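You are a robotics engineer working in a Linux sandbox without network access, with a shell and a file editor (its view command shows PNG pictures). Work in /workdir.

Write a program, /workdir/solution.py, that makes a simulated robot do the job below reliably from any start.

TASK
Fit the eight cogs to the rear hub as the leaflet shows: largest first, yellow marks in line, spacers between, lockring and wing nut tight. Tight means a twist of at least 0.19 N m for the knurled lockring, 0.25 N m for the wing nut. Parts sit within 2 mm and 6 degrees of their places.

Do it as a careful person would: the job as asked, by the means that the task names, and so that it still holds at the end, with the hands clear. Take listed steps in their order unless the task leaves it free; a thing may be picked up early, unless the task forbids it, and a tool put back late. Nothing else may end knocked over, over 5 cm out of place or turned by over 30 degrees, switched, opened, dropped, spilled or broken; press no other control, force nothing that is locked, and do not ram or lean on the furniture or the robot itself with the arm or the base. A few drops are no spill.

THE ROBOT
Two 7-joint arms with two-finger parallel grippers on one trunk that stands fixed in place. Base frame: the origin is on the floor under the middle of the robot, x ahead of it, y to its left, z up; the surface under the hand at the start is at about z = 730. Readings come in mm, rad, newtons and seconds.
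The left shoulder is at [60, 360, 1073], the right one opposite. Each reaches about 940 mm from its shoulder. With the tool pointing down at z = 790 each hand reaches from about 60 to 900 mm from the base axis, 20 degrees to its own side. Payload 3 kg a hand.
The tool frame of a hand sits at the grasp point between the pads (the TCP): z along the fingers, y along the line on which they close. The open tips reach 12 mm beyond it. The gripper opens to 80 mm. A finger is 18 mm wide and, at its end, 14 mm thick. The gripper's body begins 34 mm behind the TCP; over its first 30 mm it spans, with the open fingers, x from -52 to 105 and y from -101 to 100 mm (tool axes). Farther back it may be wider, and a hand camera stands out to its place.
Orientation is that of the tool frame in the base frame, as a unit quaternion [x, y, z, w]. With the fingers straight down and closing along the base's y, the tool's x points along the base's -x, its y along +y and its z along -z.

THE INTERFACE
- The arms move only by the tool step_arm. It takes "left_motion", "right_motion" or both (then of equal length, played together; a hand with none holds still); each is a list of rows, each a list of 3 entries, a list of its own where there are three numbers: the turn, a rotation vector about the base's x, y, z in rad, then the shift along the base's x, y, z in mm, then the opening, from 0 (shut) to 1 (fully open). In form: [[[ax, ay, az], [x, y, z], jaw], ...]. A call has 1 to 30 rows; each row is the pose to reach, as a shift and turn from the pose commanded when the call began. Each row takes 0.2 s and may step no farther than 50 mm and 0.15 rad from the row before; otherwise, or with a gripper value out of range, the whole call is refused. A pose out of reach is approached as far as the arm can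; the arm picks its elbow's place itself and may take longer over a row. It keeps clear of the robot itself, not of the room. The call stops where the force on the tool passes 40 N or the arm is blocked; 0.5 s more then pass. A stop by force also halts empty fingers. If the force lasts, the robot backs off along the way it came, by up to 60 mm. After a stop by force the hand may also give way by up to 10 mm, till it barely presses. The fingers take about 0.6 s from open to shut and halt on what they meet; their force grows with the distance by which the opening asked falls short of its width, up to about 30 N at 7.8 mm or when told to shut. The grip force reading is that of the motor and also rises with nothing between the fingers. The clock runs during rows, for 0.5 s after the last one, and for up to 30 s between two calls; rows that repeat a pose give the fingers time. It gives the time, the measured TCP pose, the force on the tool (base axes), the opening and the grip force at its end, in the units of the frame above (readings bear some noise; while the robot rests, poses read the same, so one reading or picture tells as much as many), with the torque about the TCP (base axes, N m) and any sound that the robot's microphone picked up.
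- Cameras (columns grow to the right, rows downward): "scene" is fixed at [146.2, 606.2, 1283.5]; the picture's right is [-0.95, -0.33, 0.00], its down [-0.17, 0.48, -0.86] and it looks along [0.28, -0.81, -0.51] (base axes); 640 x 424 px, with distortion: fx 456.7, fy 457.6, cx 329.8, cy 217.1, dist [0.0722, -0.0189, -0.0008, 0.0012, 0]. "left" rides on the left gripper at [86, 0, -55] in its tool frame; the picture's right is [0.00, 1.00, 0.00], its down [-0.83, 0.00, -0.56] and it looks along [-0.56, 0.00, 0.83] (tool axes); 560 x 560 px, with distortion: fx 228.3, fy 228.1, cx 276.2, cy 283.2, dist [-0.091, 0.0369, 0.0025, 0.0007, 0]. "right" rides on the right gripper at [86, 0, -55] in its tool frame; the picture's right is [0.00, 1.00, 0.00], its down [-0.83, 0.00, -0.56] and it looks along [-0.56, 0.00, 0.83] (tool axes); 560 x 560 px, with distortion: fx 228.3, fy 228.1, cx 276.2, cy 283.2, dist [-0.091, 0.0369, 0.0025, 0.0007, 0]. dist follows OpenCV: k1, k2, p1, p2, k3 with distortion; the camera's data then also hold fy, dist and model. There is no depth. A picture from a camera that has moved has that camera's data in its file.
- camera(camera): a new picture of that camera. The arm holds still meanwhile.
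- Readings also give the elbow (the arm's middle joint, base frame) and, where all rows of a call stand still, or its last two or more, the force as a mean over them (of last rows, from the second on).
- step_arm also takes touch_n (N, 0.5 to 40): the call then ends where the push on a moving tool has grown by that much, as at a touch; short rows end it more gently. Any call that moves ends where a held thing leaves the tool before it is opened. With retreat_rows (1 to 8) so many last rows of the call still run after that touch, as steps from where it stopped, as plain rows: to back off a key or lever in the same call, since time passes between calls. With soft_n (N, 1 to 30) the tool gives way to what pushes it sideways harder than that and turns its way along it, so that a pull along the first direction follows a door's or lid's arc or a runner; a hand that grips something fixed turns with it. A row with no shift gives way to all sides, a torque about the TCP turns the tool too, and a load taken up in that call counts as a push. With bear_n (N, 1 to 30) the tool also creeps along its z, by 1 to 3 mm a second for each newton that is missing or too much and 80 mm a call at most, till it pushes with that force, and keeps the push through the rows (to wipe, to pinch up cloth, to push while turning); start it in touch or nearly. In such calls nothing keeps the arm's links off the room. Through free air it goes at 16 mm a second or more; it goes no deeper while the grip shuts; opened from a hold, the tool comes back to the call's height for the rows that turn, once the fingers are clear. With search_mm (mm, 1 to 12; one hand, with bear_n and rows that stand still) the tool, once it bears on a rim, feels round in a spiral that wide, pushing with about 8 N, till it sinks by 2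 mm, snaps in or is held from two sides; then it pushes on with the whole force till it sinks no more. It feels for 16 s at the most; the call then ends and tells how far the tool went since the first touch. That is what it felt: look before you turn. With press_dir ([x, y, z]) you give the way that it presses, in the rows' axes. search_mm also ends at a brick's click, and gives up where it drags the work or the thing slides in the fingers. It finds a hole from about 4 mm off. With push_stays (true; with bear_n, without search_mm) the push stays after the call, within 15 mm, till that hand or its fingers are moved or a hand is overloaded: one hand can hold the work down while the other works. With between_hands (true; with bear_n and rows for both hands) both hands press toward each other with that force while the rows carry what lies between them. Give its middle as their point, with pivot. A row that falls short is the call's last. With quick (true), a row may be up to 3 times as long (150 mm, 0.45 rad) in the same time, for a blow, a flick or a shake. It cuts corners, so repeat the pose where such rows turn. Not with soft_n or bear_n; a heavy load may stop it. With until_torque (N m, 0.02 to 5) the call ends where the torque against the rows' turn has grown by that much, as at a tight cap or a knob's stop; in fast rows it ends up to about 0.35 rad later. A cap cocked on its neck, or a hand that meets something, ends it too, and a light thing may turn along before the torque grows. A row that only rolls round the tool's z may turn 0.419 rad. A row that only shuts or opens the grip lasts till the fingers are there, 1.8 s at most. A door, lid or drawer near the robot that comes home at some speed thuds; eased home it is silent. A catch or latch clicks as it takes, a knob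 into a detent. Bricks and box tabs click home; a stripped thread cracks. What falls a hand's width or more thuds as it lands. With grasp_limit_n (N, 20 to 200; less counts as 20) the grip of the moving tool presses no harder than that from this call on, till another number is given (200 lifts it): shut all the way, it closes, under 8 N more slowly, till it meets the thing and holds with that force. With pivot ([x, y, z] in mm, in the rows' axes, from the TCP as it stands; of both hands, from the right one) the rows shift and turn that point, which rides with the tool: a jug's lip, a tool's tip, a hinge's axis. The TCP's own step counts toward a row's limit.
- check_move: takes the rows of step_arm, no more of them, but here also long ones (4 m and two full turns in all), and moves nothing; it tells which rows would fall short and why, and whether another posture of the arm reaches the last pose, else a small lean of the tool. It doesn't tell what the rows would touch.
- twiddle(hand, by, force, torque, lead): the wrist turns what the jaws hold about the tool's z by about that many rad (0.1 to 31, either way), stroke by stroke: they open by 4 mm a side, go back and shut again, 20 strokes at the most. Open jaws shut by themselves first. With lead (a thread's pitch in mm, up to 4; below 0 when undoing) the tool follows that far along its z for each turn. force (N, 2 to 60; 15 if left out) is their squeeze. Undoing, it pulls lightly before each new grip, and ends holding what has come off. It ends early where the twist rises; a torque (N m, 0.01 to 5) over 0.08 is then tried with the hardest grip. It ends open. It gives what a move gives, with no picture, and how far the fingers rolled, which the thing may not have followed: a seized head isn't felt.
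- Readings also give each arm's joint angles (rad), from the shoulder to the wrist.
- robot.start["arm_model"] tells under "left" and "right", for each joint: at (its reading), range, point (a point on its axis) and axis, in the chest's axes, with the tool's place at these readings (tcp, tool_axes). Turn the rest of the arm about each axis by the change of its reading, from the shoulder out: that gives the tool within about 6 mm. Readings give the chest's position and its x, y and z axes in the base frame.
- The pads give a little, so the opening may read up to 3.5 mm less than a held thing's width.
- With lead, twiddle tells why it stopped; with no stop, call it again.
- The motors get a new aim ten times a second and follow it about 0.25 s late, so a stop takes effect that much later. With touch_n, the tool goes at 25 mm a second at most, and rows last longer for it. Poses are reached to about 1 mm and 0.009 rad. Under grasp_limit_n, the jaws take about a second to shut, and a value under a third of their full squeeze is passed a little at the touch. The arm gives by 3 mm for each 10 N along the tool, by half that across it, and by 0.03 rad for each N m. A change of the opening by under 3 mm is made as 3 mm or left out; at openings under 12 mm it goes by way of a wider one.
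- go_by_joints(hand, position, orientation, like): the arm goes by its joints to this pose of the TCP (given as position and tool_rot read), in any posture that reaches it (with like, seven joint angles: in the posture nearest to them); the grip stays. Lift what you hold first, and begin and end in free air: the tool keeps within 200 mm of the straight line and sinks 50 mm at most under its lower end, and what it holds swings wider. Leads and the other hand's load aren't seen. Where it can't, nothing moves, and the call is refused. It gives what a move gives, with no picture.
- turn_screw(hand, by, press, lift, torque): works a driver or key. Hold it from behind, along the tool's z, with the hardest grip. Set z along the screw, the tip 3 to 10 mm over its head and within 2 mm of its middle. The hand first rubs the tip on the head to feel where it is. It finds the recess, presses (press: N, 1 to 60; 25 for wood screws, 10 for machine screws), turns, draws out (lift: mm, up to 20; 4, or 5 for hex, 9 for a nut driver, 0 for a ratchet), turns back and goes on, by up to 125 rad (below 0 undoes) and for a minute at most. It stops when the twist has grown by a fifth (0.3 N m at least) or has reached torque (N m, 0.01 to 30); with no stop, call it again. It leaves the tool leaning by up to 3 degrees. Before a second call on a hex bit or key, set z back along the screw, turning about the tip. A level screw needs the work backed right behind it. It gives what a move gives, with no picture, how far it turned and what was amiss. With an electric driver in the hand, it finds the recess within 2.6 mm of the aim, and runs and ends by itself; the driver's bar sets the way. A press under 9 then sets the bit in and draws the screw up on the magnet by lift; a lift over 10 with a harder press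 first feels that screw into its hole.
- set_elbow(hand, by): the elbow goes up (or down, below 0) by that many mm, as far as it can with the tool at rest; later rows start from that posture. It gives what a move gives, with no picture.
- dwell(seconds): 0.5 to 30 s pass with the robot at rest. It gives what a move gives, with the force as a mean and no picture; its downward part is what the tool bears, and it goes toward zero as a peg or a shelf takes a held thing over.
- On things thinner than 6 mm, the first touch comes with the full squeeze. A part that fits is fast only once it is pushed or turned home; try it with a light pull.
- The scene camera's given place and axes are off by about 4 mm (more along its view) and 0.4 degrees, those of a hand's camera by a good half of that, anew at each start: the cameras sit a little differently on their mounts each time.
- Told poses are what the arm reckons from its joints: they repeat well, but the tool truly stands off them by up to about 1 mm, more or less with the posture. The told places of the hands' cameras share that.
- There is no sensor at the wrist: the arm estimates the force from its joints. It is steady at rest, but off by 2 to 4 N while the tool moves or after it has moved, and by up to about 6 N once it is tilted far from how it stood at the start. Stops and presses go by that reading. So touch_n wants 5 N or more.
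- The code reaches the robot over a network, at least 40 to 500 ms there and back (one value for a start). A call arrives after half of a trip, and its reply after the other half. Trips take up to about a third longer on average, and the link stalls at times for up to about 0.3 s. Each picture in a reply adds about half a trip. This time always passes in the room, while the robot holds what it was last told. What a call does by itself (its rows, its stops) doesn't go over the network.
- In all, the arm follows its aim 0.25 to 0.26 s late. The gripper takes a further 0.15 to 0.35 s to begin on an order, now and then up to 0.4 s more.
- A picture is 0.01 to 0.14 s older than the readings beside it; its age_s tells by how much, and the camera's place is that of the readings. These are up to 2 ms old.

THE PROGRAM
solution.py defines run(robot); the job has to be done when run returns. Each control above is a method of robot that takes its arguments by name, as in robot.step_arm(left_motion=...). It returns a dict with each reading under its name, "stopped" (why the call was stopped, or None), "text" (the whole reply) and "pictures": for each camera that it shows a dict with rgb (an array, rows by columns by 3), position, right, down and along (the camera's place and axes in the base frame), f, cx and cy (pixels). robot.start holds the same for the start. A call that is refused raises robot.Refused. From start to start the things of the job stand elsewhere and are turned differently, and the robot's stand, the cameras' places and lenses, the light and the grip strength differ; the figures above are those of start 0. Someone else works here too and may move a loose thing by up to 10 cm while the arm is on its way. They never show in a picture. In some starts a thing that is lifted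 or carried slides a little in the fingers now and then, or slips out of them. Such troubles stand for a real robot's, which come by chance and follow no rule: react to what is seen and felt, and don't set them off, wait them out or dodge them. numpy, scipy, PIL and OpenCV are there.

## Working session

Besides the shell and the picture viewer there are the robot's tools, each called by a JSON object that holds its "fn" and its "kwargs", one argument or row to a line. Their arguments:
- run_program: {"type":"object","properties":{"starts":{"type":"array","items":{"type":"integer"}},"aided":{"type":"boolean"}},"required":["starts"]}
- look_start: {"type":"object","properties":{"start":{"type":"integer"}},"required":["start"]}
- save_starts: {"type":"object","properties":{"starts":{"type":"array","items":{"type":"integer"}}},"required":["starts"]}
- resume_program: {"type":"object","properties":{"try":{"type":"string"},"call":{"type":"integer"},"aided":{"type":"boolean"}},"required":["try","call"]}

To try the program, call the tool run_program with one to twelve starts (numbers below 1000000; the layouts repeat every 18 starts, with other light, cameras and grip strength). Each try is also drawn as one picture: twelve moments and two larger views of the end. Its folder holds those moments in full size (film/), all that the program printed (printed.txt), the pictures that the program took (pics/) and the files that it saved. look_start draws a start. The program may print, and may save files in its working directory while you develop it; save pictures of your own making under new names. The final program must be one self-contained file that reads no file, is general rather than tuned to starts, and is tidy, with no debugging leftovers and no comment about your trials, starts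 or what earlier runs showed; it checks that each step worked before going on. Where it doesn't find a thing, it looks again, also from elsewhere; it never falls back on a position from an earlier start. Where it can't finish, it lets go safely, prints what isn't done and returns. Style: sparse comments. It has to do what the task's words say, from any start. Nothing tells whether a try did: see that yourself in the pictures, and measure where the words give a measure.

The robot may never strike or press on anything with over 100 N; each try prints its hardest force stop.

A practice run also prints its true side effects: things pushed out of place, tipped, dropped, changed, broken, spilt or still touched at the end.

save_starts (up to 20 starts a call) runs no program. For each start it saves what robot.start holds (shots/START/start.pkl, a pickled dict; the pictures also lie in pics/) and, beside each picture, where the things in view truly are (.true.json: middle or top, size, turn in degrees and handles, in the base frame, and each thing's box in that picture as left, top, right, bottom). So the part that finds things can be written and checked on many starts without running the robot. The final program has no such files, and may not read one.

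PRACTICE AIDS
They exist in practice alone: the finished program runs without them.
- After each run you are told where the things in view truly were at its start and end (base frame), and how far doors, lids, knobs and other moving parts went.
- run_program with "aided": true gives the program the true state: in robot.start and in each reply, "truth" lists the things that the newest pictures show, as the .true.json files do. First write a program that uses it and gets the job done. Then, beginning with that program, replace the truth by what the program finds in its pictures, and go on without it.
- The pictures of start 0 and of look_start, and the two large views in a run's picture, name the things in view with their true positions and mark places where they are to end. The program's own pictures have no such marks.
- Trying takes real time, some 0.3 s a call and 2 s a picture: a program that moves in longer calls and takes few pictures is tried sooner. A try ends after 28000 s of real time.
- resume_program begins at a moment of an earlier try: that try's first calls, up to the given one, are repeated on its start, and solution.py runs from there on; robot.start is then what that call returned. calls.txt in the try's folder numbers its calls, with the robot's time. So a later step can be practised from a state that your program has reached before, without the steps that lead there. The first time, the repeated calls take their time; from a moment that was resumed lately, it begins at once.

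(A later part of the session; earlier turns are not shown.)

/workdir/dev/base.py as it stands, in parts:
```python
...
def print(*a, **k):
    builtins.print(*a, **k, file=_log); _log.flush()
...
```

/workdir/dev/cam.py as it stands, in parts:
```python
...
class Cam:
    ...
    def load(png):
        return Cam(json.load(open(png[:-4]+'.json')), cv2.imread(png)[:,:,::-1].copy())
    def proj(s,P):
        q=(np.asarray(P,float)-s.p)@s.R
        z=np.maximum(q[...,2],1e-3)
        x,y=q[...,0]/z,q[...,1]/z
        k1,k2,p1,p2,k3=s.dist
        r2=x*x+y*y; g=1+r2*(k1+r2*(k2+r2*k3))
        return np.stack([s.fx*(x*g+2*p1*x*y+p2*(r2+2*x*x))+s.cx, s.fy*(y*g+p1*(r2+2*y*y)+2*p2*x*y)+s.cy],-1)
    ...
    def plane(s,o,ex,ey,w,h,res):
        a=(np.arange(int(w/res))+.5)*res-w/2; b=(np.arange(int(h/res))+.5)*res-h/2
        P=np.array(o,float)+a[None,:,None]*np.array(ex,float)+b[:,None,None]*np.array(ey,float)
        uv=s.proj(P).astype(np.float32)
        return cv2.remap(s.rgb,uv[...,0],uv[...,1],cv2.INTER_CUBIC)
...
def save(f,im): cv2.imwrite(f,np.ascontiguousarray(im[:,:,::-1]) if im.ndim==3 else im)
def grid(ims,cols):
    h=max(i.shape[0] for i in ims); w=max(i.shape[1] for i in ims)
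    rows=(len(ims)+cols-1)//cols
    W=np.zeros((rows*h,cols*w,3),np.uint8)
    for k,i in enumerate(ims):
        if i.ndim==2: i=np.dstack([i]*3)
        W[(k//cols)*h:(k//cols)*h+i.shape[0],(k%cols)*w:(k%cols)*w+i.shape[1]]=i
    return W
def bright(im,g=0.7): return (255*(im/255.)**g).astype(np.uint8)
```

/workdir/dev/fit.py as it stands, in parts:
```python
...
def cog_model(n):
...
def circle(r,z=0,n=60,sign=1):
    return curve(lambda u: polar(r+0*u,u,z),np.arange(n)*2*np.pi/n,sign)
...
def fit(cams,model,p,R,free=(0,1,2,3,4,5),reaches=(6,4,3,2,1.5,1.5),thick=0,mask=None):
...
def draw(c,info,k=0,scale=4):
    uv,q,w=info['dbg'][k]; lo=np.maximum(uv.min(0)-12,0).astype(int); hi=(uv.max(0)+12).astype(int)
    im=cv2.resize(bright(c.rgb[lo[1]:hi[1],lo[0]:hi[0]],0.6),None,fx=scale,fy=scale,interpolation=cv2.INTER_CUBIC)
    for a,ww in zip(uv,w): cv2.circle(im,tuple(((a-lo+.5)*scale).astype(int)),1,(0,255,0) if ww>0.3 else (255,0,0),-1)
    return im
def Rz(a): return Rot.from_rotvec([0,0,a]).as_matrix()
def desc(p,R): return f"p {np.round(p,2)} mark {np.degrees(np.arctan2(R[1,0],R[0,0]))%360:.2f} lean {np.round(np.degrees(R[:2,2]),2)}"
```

View /tmp/m.png

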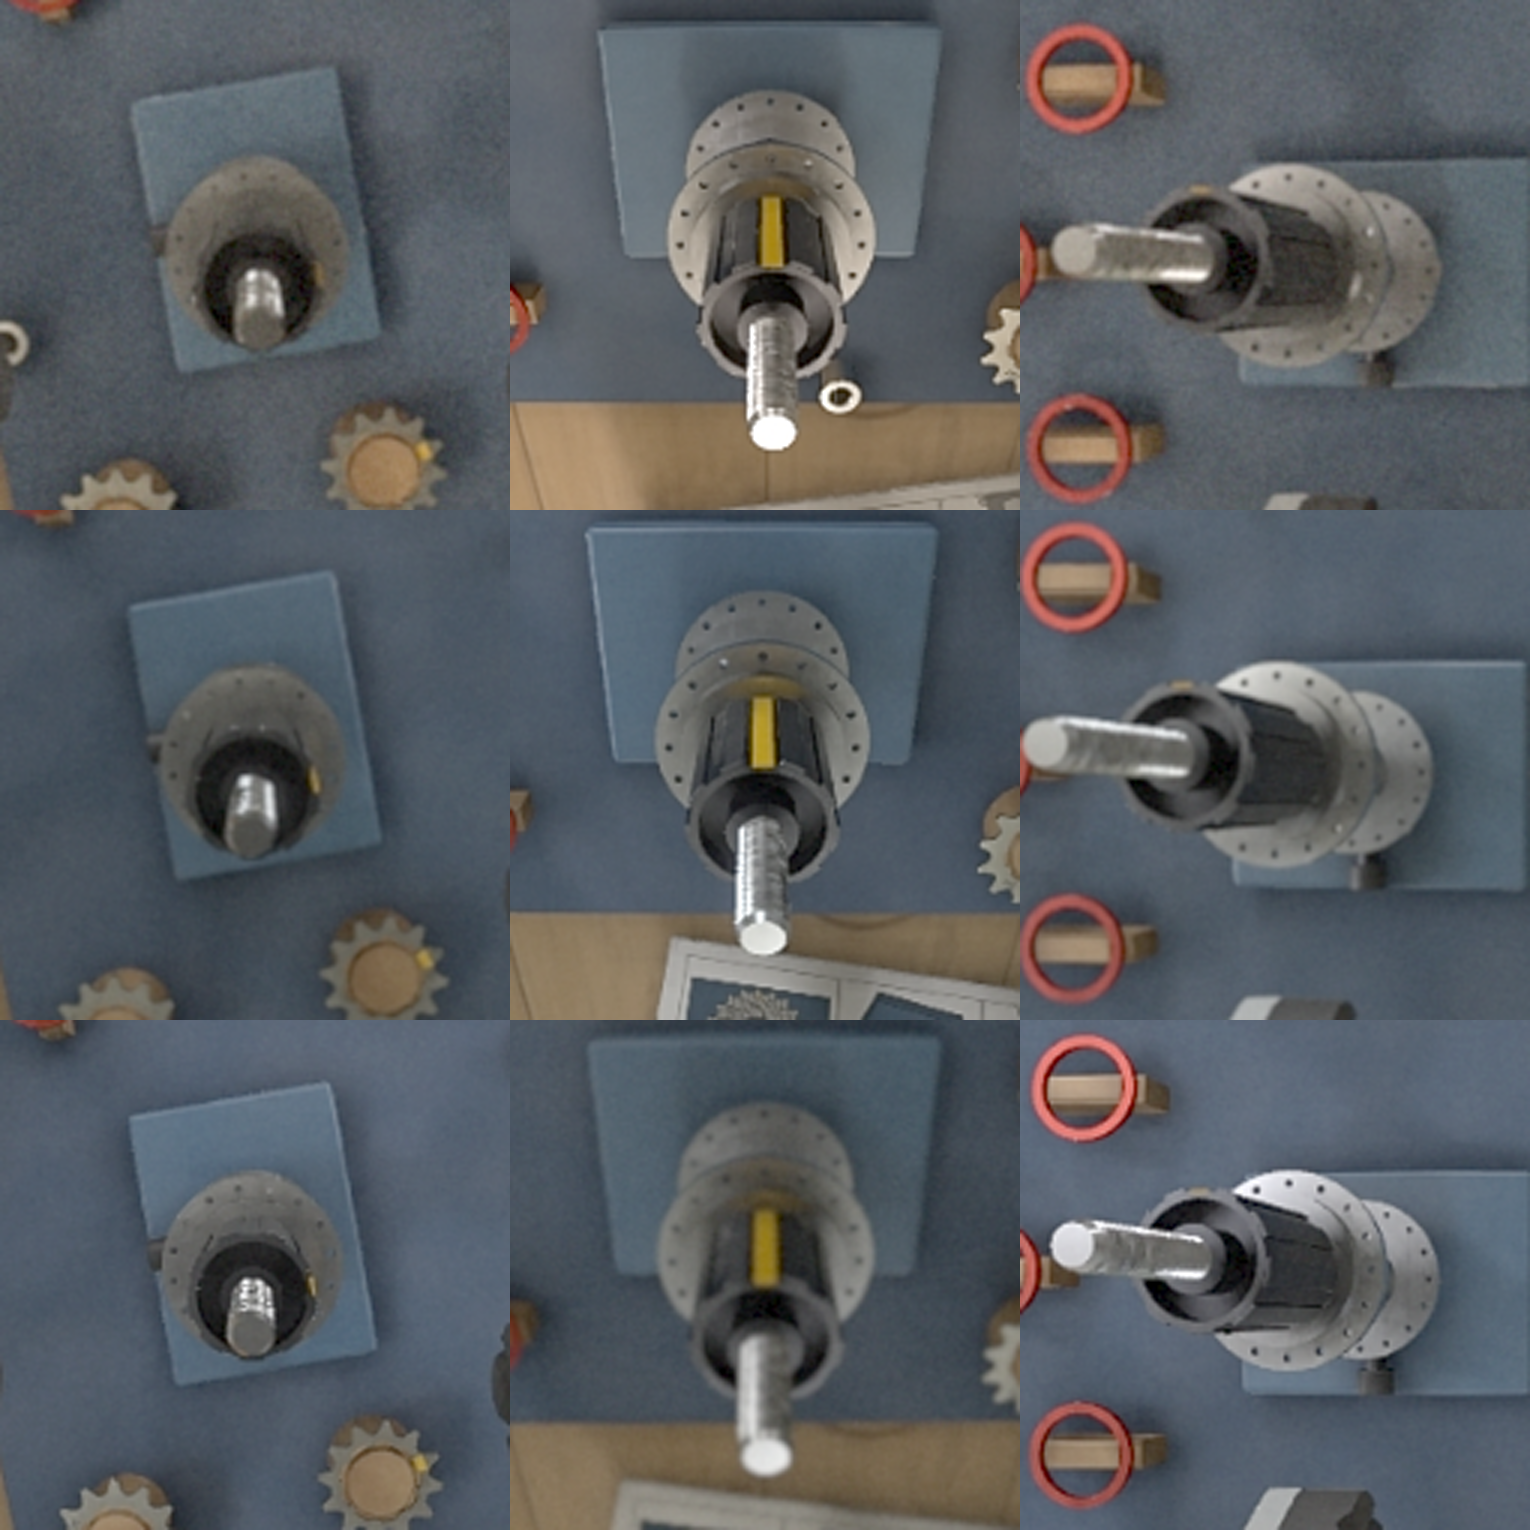

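```bash
cd /workdir; cat > dev/pnp.py <<'E'
import sys,pickle; sys.path.insert(0,'/workdir/dev')
from fit import *
np.set_printoptions(suppress=True,linewidth=200,precision=2)
COGS={21:(-35,215,-80),19:(-140,310,-115),17:(80,215,-60),16:(80,320,-105),15:(-148,200,-90),14:(-35,325,-70),13:(80,120,-125),12:(-35,112,-75)}
SP=[(-80,-125),(70,-125),(-5,-165),(70,-205),(-5,-245),(70,-285),(-5,-325)]
def world():
    P=[];T=[]
    for n,(x,y,a) in COGS.items():
        p,t=cog_model(n); p,t=p[:15*n],t[:15*n]; R=Rz(np.radians(a-90)); P.append(p@R.T+[x,y,762.8]); T.append(t@R.T)
    for x,y in SP:
        for r,s in ((21,1),(17.5,-1)):
            p,t=circle(r,758,50,s); P.append(p+[x,y,0]);T.append(t)
    return np.vstack(P),np.vstack(T)
W=world()
def fmask(c,uv): return ~((uv[:,1]>460)|((uv[:,1]>340)&(abs(uv[:,0]-276)>80)))
def pnp(v,H):
    c=Cam(v['pic']); P,T=W; P=P+H
    q=(P-c.p)@c.R; ok=(q[:,2]>20)&(abs(q[:,:2]/q[:,2:]).max(1)<1.25)
    P,T=P[ok],T[ok]; o=P.mean(0)
    # coarse
    best=None
    p,R,info=fit([c],(P-o,T),o,np.eye(3),free=(0,1),reaches=(5,4,3),thick=2,mask=fmask)
    p,R,info=fit([c],(P-o,T),p,R,reaches=(3,2,2,1.5,1.5),thick=2,mask=fmask)
    # true camera: X_seen = p+R(X-o)
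    cp=R.T@(c.p-p)+o; cR=R.T@c.R
    return c,cp,cR,info,p-o
if __name__=='__main__':
  out={}
  for s in (18,20,21,22,24,26,29,31,34,35):
    d=pickle.load(open(f'/workdir/runs/018_start{s}/views.pkl','rb'))
    for i,v in enumerate(d['views']):
        if v['tag'] in('ring','washer','sleeve'): continue
        c,cp,cR,info,sh=pnp(v,d['H']); out[s,i]=(cp,cR,info['inl'],info['n'])
        dp=c.R.T@(cp-c.p); dr=np.degrees(Rot.from_matrix(c.R.T@cR).as_rotvec())
        if s in (18,26,29): print(s,v['side'][0],v['tag'].ljust(6),'dp',dp,'dr',dr,'shift',sh,'inl %.2f rms %.2f n %d'%(info['inl'],info['rms'],info['n']))
  pickle.dump(out,open('/tmp/pnp.pkl','wb'))
E
time python3 dev/pnp.py
```

```text
18 l high   dp [2.43 2.83 9.36] dr [ 0.53 -0.23  0.24] shift [ 1.   -1.33  8.07] inl 0.60 rms 0.21 n 1708
18 r high   dp [-0.55  1.08  2.57] dr [0.29 0.27 0.11] shift [ 0.37 -1.31  1.27] inl 0.57 rms 0.20 n 1991
18 l mid    dp [ 4.06 10.45  7.17] dr [ 2.4  -0.83  0.29] shift [-0.43 -0.89  4.54] inl 0.47 rms 0.21 n 1014
18 r mid    dp [-0.12  3.2   1.38] dr [0.73 0.11 0.23] shift [-0.42 -0.31  1.3 ] inl 0.60 rms 0.20 n 505
18 l mid    dp [1.14 0.75 4.02] dr [ 0.01 -0.18  0.33] shift [-1.09 -0.53  4.21] inl 0.51 rms 0.21 n 1461
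18 l hub34  dp [-1.27 -3.14  1.63] dr [0.05 0.28 0.13] shift [0.41 3.3  1.59] inl 0.46 rms 0.21 n 785
18 l cog12  dp [3.97 5.68 3.13] dr [ 2.1  -1.92  0.09] shift [-0.81 -0.58  5.3 ] inl 0.40 rms 0.23 n 189
18 l cog21  dp [-1.01  1.58  0.24] dr [ 0.44  0.26 -0.06] shift [-0.2   0.44  1.01] inl 0.38 rms 0.22 n 412
18 r mid    dp [0.19 2.69 1.45] dr [ 0.4  -0.01  0.03] shift [-0.97 -0.14  1.37] inl 0.56 rms 0.21 n 946
18 r hub0   dp [0.25 0.96 1.42] dr [0.22 0.02 0.03] shift [-0.71 -0.37  0.99] inl 0.56 rms 0.20 n 1263
18 r spacer dp [1.32 2.51 1.01] dr [ 0.61 -0.21  0.04] shift [-0.79  1.01  1.13] inl 0.66 rms 0.18 n 364
18 r nut    dp [1.4  2.62 0.27] dr [ 0.44 -0.09 -0.04] shift [-1.16  1.43  0.42] inl 0.76 rms 0.16 n 169
26 l high   dp [ 3.69  3.73 -1.21] dr [ 0.2  -0.13 -0.11] shift [-2.55 -2.69 -1.68] inl 0.72 rms 0.19 n 2026
26 r high   dp [ 2.98  0.64 -2.56] dr [-0.04 -0.69  0.14] shift [-1.46  1.31  0.12] inl 0.41 rms 0.24 n 1411
26 l mid    dp [ 2.58  3.59 -1.63] dr [ 0.28 -0.04 -0.1 ] shift [-2.55 -2.32 -1.87] inl 0.62 rms 0.19 n 1355
26 r mid    dp [-4.88 -0.6   5.37] dr [-0.3   1.34  0.15] shift [-0.84 -0.62  3.66] inl 0.47 rms 0.21 n 491
26 l mid    dp [ 1.47  2.64 -2.79] dr [ 0.01  0.16 -0.06] shift [-2.53 -2.15 -2.98] inl 0.66 rms 0.19 n 1523
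26 l hub34  dp [ 2.72  3.04 -2.36] dr [ 0.22 -0.07 -0.08] shift [ 2.16 -2.29 -1.89] inl 0.72 rms 0.19 n 865
26 l cog12  dp [ 4.66  4.25 -0.09] dr [ 0.76 -0.99  0.1 ] shift [ 2.34 -1.89  0.49] inl 0.80 rms 0.15 n 264
26 l cog21  dp [ 2.35  0.61 -2.57] dr [-0.23  0.15 -0.09] shift [-3.04 -0.96 -3.36] inl 0.61 rms 0.20 n 854
26 r mid    dp [ 0.77  0.5  -0.33] dr [-0.19 -0.41  0.14] shift [-1.56  1.02  0.38] inl 0.44 rms 0.22 n 814
26 r hub0   dp [0.09 2.31 1.11] dr [ 0.21 -0.33 -0.03] shift [-1.88  1.4   0.35] inl 0.46 rms 0.21 n 1084
26 r spacer dp [2.24 0.43 3.61] dr [ 0.22 -0.2   0.06] shift [-1.75 -0.07  3.7 ] inl 0.58 rms 0.19 n 351
26 r nut    dp [2.42 0.05 2.23] dr [ 0.02 -0.33  0.06] shift [-1.6   0.15  2.96] inl 0.69 rms 0.15 n 167
29 l high   dp [9.71 4.45 6.42] dr [ 0.5  -1.01 -0.21] shift [-1.56 -3.    4.3 ] inl 0.50 rms 0.22 n 2018
29 r high   dp [3.03 2.75 2.2 ] dr [-0.04 -0.09 -0.1 ] shift [-2.63 -2.3   2.61] inl 0.71 rms 0.19 n 1532
29 l mid    dp [3.51 1.79 4.64] dr [ 0.26 -0.19 -0.05] shift [-0.81 -2.68  4.25] inl 0.51 rms 0.21 n 1309
29 r mid    dp [0.74 1.72 3.27] dr [-0.08  0.35 -0.04] shift [-2.01 -2.16  2.85] inl 0.77 rms 0.17 n 508
29 l mid    dp [ 3.27 -0.03  1.12] dr [-0.3  -0.32 -0.04] shift [-1.29 -1.82  1.6 ] inl 0.48 rms 0.21 n 1478
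29 l hub34  dp [6.13 7.67 2.17] dr [ 1.04 -0.88  0.02] shift [ 1.31 -2.93  4.7 ] inl 0.47 rms 0.22 n 826
29 l cog12  dp [4.13 6.88 4.51] dr [ 2.19 -1.02  0.16] shift [ 1.63 -1.19  7.26] inl 0.81 rms 0.15 n 261
29 l cog21  dp [ 2.36 -2.2   2.  ] dr [-0.18 -0.09 -0.09] shift [-2.1  -0.68  2.22] inl 0.60 rms 0.19 n 840
29 r mid    dp [3.28 2.11 0.58] dr [-0.11 -0.42  0.  ] shift [-2.6  -1.4   1.28] inl 0.55 rms 0.21 n 938
29 r hub0   dp [1.88 1.65 2.6 ] dr [-0.28 -0.1  -0.03] shift [-4.   -1.44  0.85] inl 0.72 rms 0.18 n 1278
29 r spacer dp [-0.14 -0.1   2.45] dr [-0.11  0.05 -0.16] shift [0.   0.12 2.42] inl 0.83 rms 0.16 n 367
29 r nut    dp [ 1.78 -4.57 -0.33] dr [-0.95 -0.    0.31] shift [-1.81 -1.5  -0.25] inl 0.46 rms 0.18 n 134
real	0m9.043s
user	0m9.134s
sys	0m0.188s
```

```bash
cd /workdir; cat > /tmp/t.py <<'E'
import sys,pickle; sys.path.insert(0,'/workdir/dev')
from pnp import *
ims=[]
for s in (26,29,24):
    d=pickle.load(open(f'/workdir/runs/018_start{s}/views.pkl','rb'))
    for i,n in ((6,12),(7,21)):
        c=Cam(d['views'][i]['pic']); x,y,a=COGS[n]; p=d['H']+[x,y,762.8]; R=Rz(np.radians(a-90))
        m=cog_model(n)
        p1,R1,info=fit([c],m,p,R,free=(0,1,5),reaches=(8,6,4,3,2),thick=1.6)
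        p1,R1,info=fit([c],m,p1,R1,free=(0,1,2,5),reaches=(3,2,1.5,1.5),thick=1.6)
        print(s,n,desc(p1-p,R1),a-90+360,info['inl'],info['rms'])
        im=draw(c,info,scale=5 if n==12 else 3); ims.append(im)
save('/tmp/m.png',grid(ims[::2]+ims[1::2],3))
E
python3 /tmp/t.py
```

```text
26 12 p [ 2.42 -1.99  0.64] mark 194.86 lean [0. 0.] 195 0.9772019601557619 0.1177007140693564
26 21 p [-2.89  0.35 -1.45] mark 189.83 lean [0. 0.] 190 0.9870868040634835 0.11083166357722765
29 12 p [ 1.72 -1.25  6.25] mark 194.96 lean [0. 0.] 195 0.9503715171362124 0.12892291042984425
29 21 p [-2.39  1.59  4.78] mark 189.97 lean [0. 0.] 190 0.9441908248014123 0.12958078665153624
24 12 p [-0.38  0.2   2.5 ] mark 195.20 lean [0. 0.] 195 0.8971929188804594 0.1486954497324601
24 21 p [ 0.62 -1.56  2.65] mark 190.08 lean [0. 0.] 190 0.9343028105643731 0.1265119238016557
```

View /tmp/m.png

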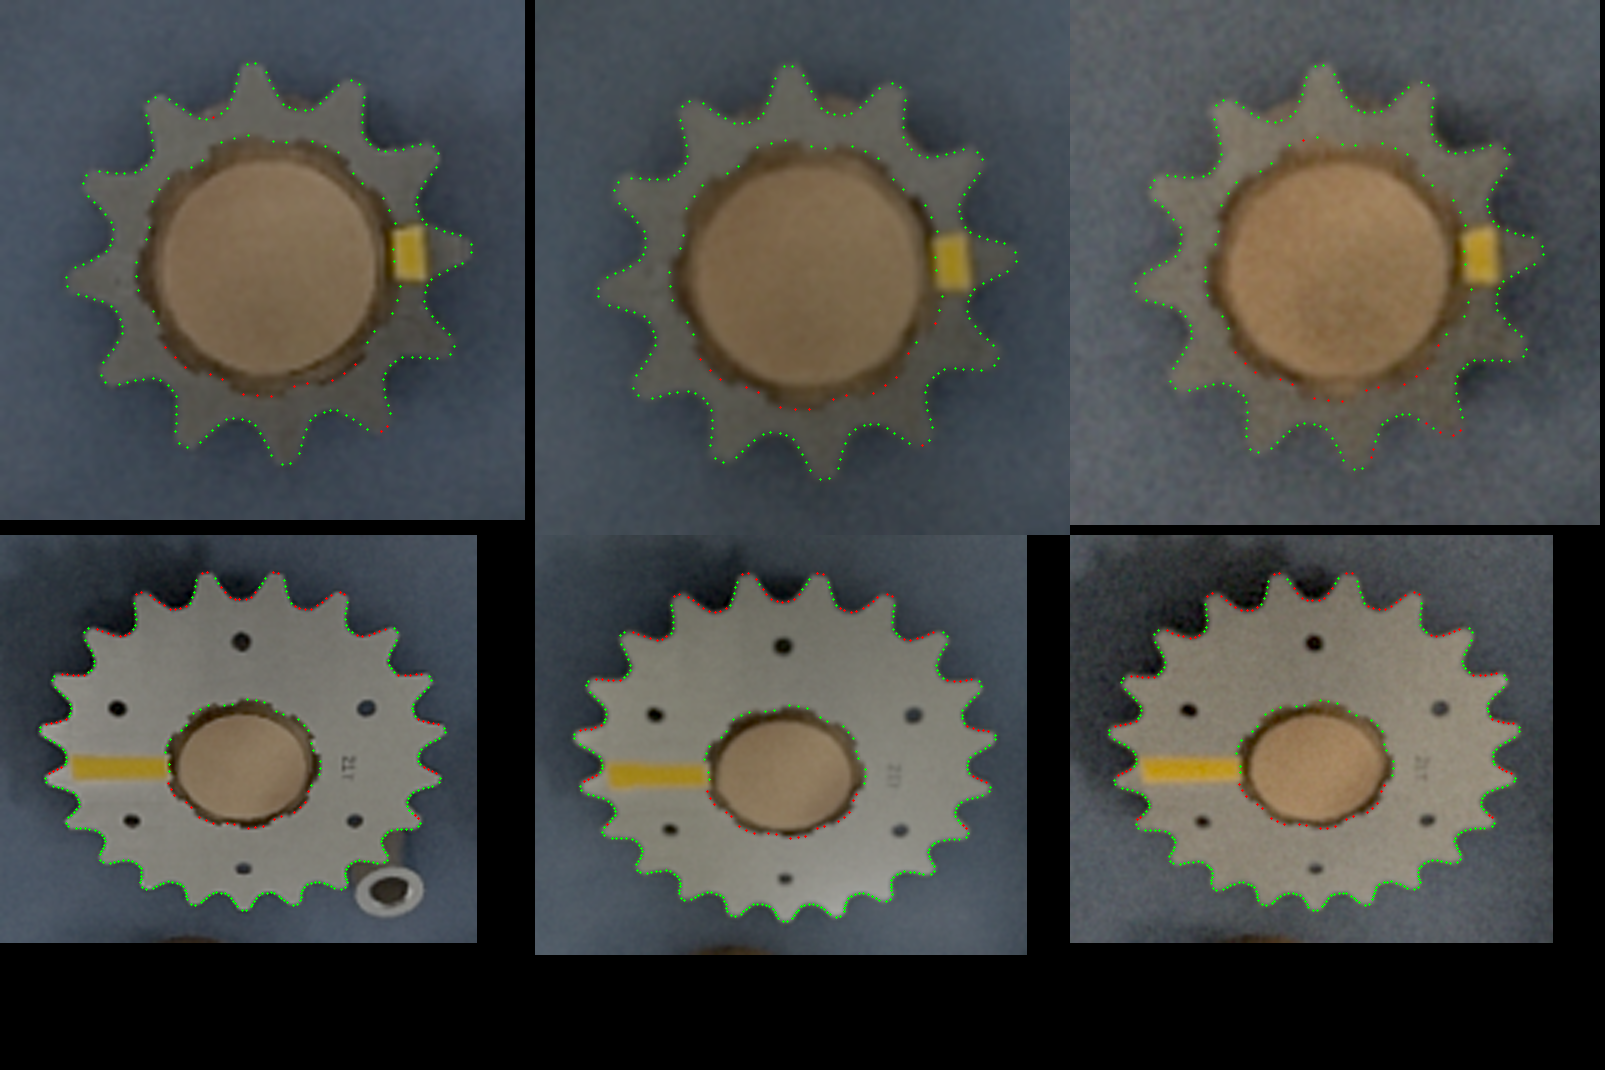

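```bash
cd /workdir; cat > dev/bundle.py <<'E'
import sys,pickle; sys.path.insert(0,'/workdir/dev')
from pnp import *
from scipy.optimize import least_squares
def tensor(c):
    if not hasattr(c,'S'):
        g=cv2.GaussianBlur(np.sqrt(c.rgb.astype(np.float32)*255),(0,0),0.9)
        gx,gy=cv2.Sobel(g,-1,1,0)/8,cv2.Sobel(g,-1,0,1)/8
        a,b,t=[cv2.GaussianBlur(x.sum(2),(0,0),0.6) for x in (gx*gx-gy*gy,2*gx*gy,gx*gx+gy*gy)]
        c.S=np.dstack([a,b])/(t+25)[...,None]
    return c.S
def coarse(c,model,p,R,D):
    P=p+model[0]@R.T; T=model[1]@R.T
    t=c.proj(P+0.1*T)-c.proj(P); t/=np.linalg.norm(t,axis=1,keepdims=True)
    w=np.stack([t[:,1]**2-t[:,0]**2,-2*t[:,0]*t[:,1]],1)
    uv=c.proj(P[None]+D[:,None]).astype(np.float32)
    s=(cv2.remap(tensor(c),uv[...,0],uv[...,1],cv2.INTER_LINEAR)*w).sum(2).mean(1)
    return p+D[s.argmax()],s.max()
g=np.arange(-9,9.1,1.0); D=np.array([(x,y,z) for x in g for y in g for z in (-3,3)])
sp=tuple(np.vstack(a) for a in zip(circle(21,0,50),circle(17.5,0,50,-1)))
def observe(v,H):
    c=Cam(v['pic']); out=[]
    for n,p,a in [(n,(x,y,762.8),a) for n,(x,y,a) in COGS.items()]+[(0,(x,y,758),0) for x,y in SP]:
        p=H+p; q=(p-c.p)@c.R
        if q[2]<20 or abs(q[:2]/q[2]).max()>1.2: continue
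        m=cog_model(n) if n else sp; R=Rz(np.radians(a-90))
        uv=c.proj(p+m[0]@R.T)
        if (fmask(c,uv)&(uv>5).all(1)&(uv<555).all(1)).mean()<0.9: continue
        p1,s=coarse(c,(m[0][::3],m[1][::3]),p,R,D)
        p1,R1,info=fit([c],m,p1,R,free=(0,1,2),reaches=(3,2,1.5,1.5),thick=1.6 if n else 3,mask=fmask)
        if info['inl']>0.75: out.append((p,c.proj(p1),n,np.linalg.norm(p1-c.p)))
    return out
res={}
for s in (18,20,21,22,24,26,29,31,34,35):
    d=pickle.load(open(f'/workdir/runs/018_start{s}/views.pkl','rb'))
    for side in ('left','right'):
        V=[(v,observe(v,d['H'])) for v in d['views'] if v['side']==side]; V=[(v,o) for v,o in V if o]
        def f(x,lens):
            r=[]
            for k,(v,o) in enumerate(V):
                c=Cam(v['pic']); e=x[10+6*k:16+6*k]
                c.p=c.p+c.R@x[:3]+e[:3]; c.R=Rot.from_rotvec(e[3:]/300).as_matrix()@c.R@Rot.from_rotvec(x[3:6]/300).as_matrix()
                c.fx*=1+x[6]/100; c.fy*=1+x[6]/100; c.cx+=x[7]; c.cy+=x[8]; c.dist=c.dist+[x[9]/100,0,0,0,0]
                r+=[((c.proj(np.array([a[0] for a in o]))-np.array([a[1] for a in o]))/0.15).ravel(),e[:3]/0.6,e[3:]/0.4]
            return np.hstack(r+[x[6:10]/lens])
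        c0=least_squares(f,np.zeros(10+6*len(V)),args=(1e-3,),loss='soft_l1')
        r=least_squares(f,c0.x,args=(5,),loss='soft_l1')
        res[s,side]=r.x[:10]
        print(s,side[0],sum(len(o) for v,o in V),'cost %.0f %.0f'%(c0.cost,r.cost),'t',r.x[:3],'rot',np.degrees(r.x[3:6]/300),'f%,cx,cy,k1',r.x[6:10],'arm rms',r.x[10:].reshape(-1,6).std(0)[:3])
pickle.dump(res,open('/tmp/bundle.pkl','wb'))
E
time python3 dev/bundle.py
```

```text
18 l 29 cost 10 8 t [-0.07 -0.23  4.94] rot [0.24 0.06 0.3 ] f%,cx,cy,k1 [ 0.25 -0.47 -0.88  0.13] arm rms [0.21 0.37 0.26]
18 r 18 cost 5 4 t [-0.48  1.74  0.58] rot [0.25 0.13 0.16] f%,cx,cy,k1 [ 0.15 -0.21  0.47 -0.05] arm rms [0.22 0.18 0.23]
20 l 39 cost 9 9 t [-0.11  1.35  0.78] rot [0.06 0.17 0.13] f%,cx,cy,k1 [ 0.21 -0.14 -0.08  0.07] arm rms [0.21 0.3  0.24]
20 r 21 cost 12 10 t [ 0.75  0.52 -2.18] rot [ 0.16 -0.25 -0.1 ] f%,cx,cy,k1 [ 0.3  -1.64 -0.27 -0.18] arm rms [0.55 0.19 0.2 ]
21 l 30 cost 7 6 t [ 1.7  -1.27  5.47] rot [ 0.12 -0.1  -0.16] f%,cx,cy,k1 [ 0.43 -0.18 -0.91  0.12] arm rms [0.24 0.28 0.31]
21 r 12 cost 7 7 t [-0.73 -0.04 -2.76] rot [-0.11 -0.15  0.13] f%,cx,cy,k1 [ 0.73 -0.83 -0.26 -0.02] arm rms [0.3  0.32 0.27]
22 l 31 cost 14 13 t [-0.   0.6  1.7] rot [-0.11  0.34  0.38] f%,cx,cy,k1 [ 0.02  0.37 -0.4   0.16] arm rms [0.28 0.48 0.18]
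22 r 21 cost 11 10 t [-1.71  3.56  1.05] rot [-0.02 -0.25  0.2 ] f%,cx,cy,k1 [-0.06 -0.84  0.67 -0.08] arm rms [0.32 0.65 0.11]
24 l 27 cost 9 6 t [-1.2  -1.67 -2.21] rot [0.17 0.26 0.14] f%,cx,cy,k1 [ 0.13 -0.54 -0.71  0.28] arm rms [0.08 0.39 0.23]
24 r 31 cost 13 11 t [-0.26 -0.35 -3.16] rot [ 0.07 -0.16  0.08] f%,cx,cy,k1 [ 0.02 -0.61 -0.61 -0.11] arm rms [0.33 0.3  0.15]
26 l 36 cost 5 4 t [ 1.62  1.28 -3.43] rot [ 0.04  0.14 -0.08] f%,cx,cy,k1 [ 0.06 -0.2  -0.71  0.04] arm rms [0.16 0.15 0.16]
26 r 8 cost 2 1 t [ 1.78 -0.11  3.38] rot [-0.56 -0.09  0.19] f%,cx,cy,k1 [ 0.21  0.27  1.91 -0.5 ] arm rms [0.22 0.24 0.09]
29 l 30 cost 9 9 t [ 2.34 -0.07  1.87] rot [-0.15 -0.14 -0.09] f%,cx,cy,k1 [ 0.22 -0.34 -0.1   0.07] arm rms [0.32 0.3  0.21]
29 r 29 cost 15 13 t [0.65 0.74 1.8 ] rot [-0.2  -0.   -0.04] f%,cx,cy,k1 [ 0.3  -0.89 -0.43 -0.1 ] arm rms [0.59 0.36 0.29]
31 l 32 cost 10 9 t [0.4  1.32 0.11] rot [0.17 0.05 0.1 ] f%,cx,cy,k1 [ 0.23 -0.23 -0.9   0.1 ] arm rms [0.5  0.34 0.22]
31 r 16 cost 9 9 t [3.51 0.61 1.83] rot [-0.23 -0.3  -0.07] f%,cx,cy,k1 [-0.02 -1.19 -0.57 -0.36] arm rms [0.39 0.42 0.16]
34 l 34 cost 6 5 t [-0.48  0.83  2.54] rot [-0.05  0.23  0.18] f%,cx,cy,k1 [ 0.23 -0.34 -0.74  0.11] arm rms [0.12 0.24 0.35]
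34 r 22 cost 14 12 t [ 0.25 -1.32 -2.01] rot [-0.1   0.14  0.05] f%,cx,cy,k1 [ 0.06 -0.67 -0.86 -0.17] arm rms [0.45 0.57 0.22]
35 l 27 cost 6 5 t [-0.56  1.98  5.61] rot [-0.12  0.09 -0.1 ] f%,cx,cy,k1 [ 0.21  0.22 -0.1   0.15] arm rms [0.21 0.12 0.15]
35 r 16 cost 7 6 t [ 2.24 -2.35 -2.22] rot [-0.01 -0.41  0.26] f%,cx,cy,k1 [-0.13 -1.63 -0.42 -0.59] arm rms [0.21 0.37 0.07]
real	0m23.866s
user	0m34.155s
sys	0m1.063s
```

```bash
cd /workdir; cat > /tmp/t.py <<'E'
import sys,pickle; sys.path.insert(0,'/workdir/dev')
from pnp import *
res=pickle.load(open('/tmp/bundle.pkl','rb'))
def toolcam(v,x):
    c=Cam(v['pic']); p,R=v['pose']
    c.p=c.p+c.R@x[:3]; c.R=c.R@Rot.from_rotvec(x[3:6]/300).as_matrix()
    c.fx*=1+x[6]/100; c.fy*=1+x[6]/100; c.cx+=x[7]; c.cy+=x[8]; c.dist=c.dist+[x[9]/100,0,0,0,0]
    c.p=R.T@(c.p-p); c.R=R.T@c.R; return c
ims=[]
for s,side in ((26,'left'),(29,'left'),(24,'right'),(18,'right')):
    d=pickle.load(open(f'/workdir/runs/018_start{s}/views.pkl','rb'))
    A=[toolcam(v,res[s,side]).plane([8.75,0,-12],[0,1,0],[0,0,-1],190,70,0.125).astype(float) for v in d['views'] if v['side']==side]
    print([v['width'] for v in d['views'] if v['side']==side])
    im=bright(np.mean(A,0).astype(np.uint8),0.55)
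    for y in range(-90,91,10): im[:8,int((y+95)*8)]=255; im[-8:,int((y+95)*8)]=255
    for z in range(-40,21,10): im[int((23-z)*8),740:780]=255
    ims.append(im[:440])
save('/tmp/m.png',grid(ims,1))
v=d['views'][0]; c=toolcam(v,np.zeros(10)); print(c.p,c.R)
E
python3 /tmp/t.py
```

```text
[80.2, 80.2, 80.2, 80.2, 80.2, 80.2, 80.2]
[79.9, 79.9, 79.9, 79.9, 79.9, 79.9, 79.9]
[80.0, 80.0, 80.0, 80.0, 80.0, 80.0, 80.0, 80.0]
[80.0, 80.0, 80.0, 80.0, 80.0, 80.0, 80.0, 80.0]
[ 86.11   0.39 -55.57] [[ 0.   -0.83 -0.56]
 [ 1.    0.   -0.  ]
 [ 0.   -0.56  0.83]]
```

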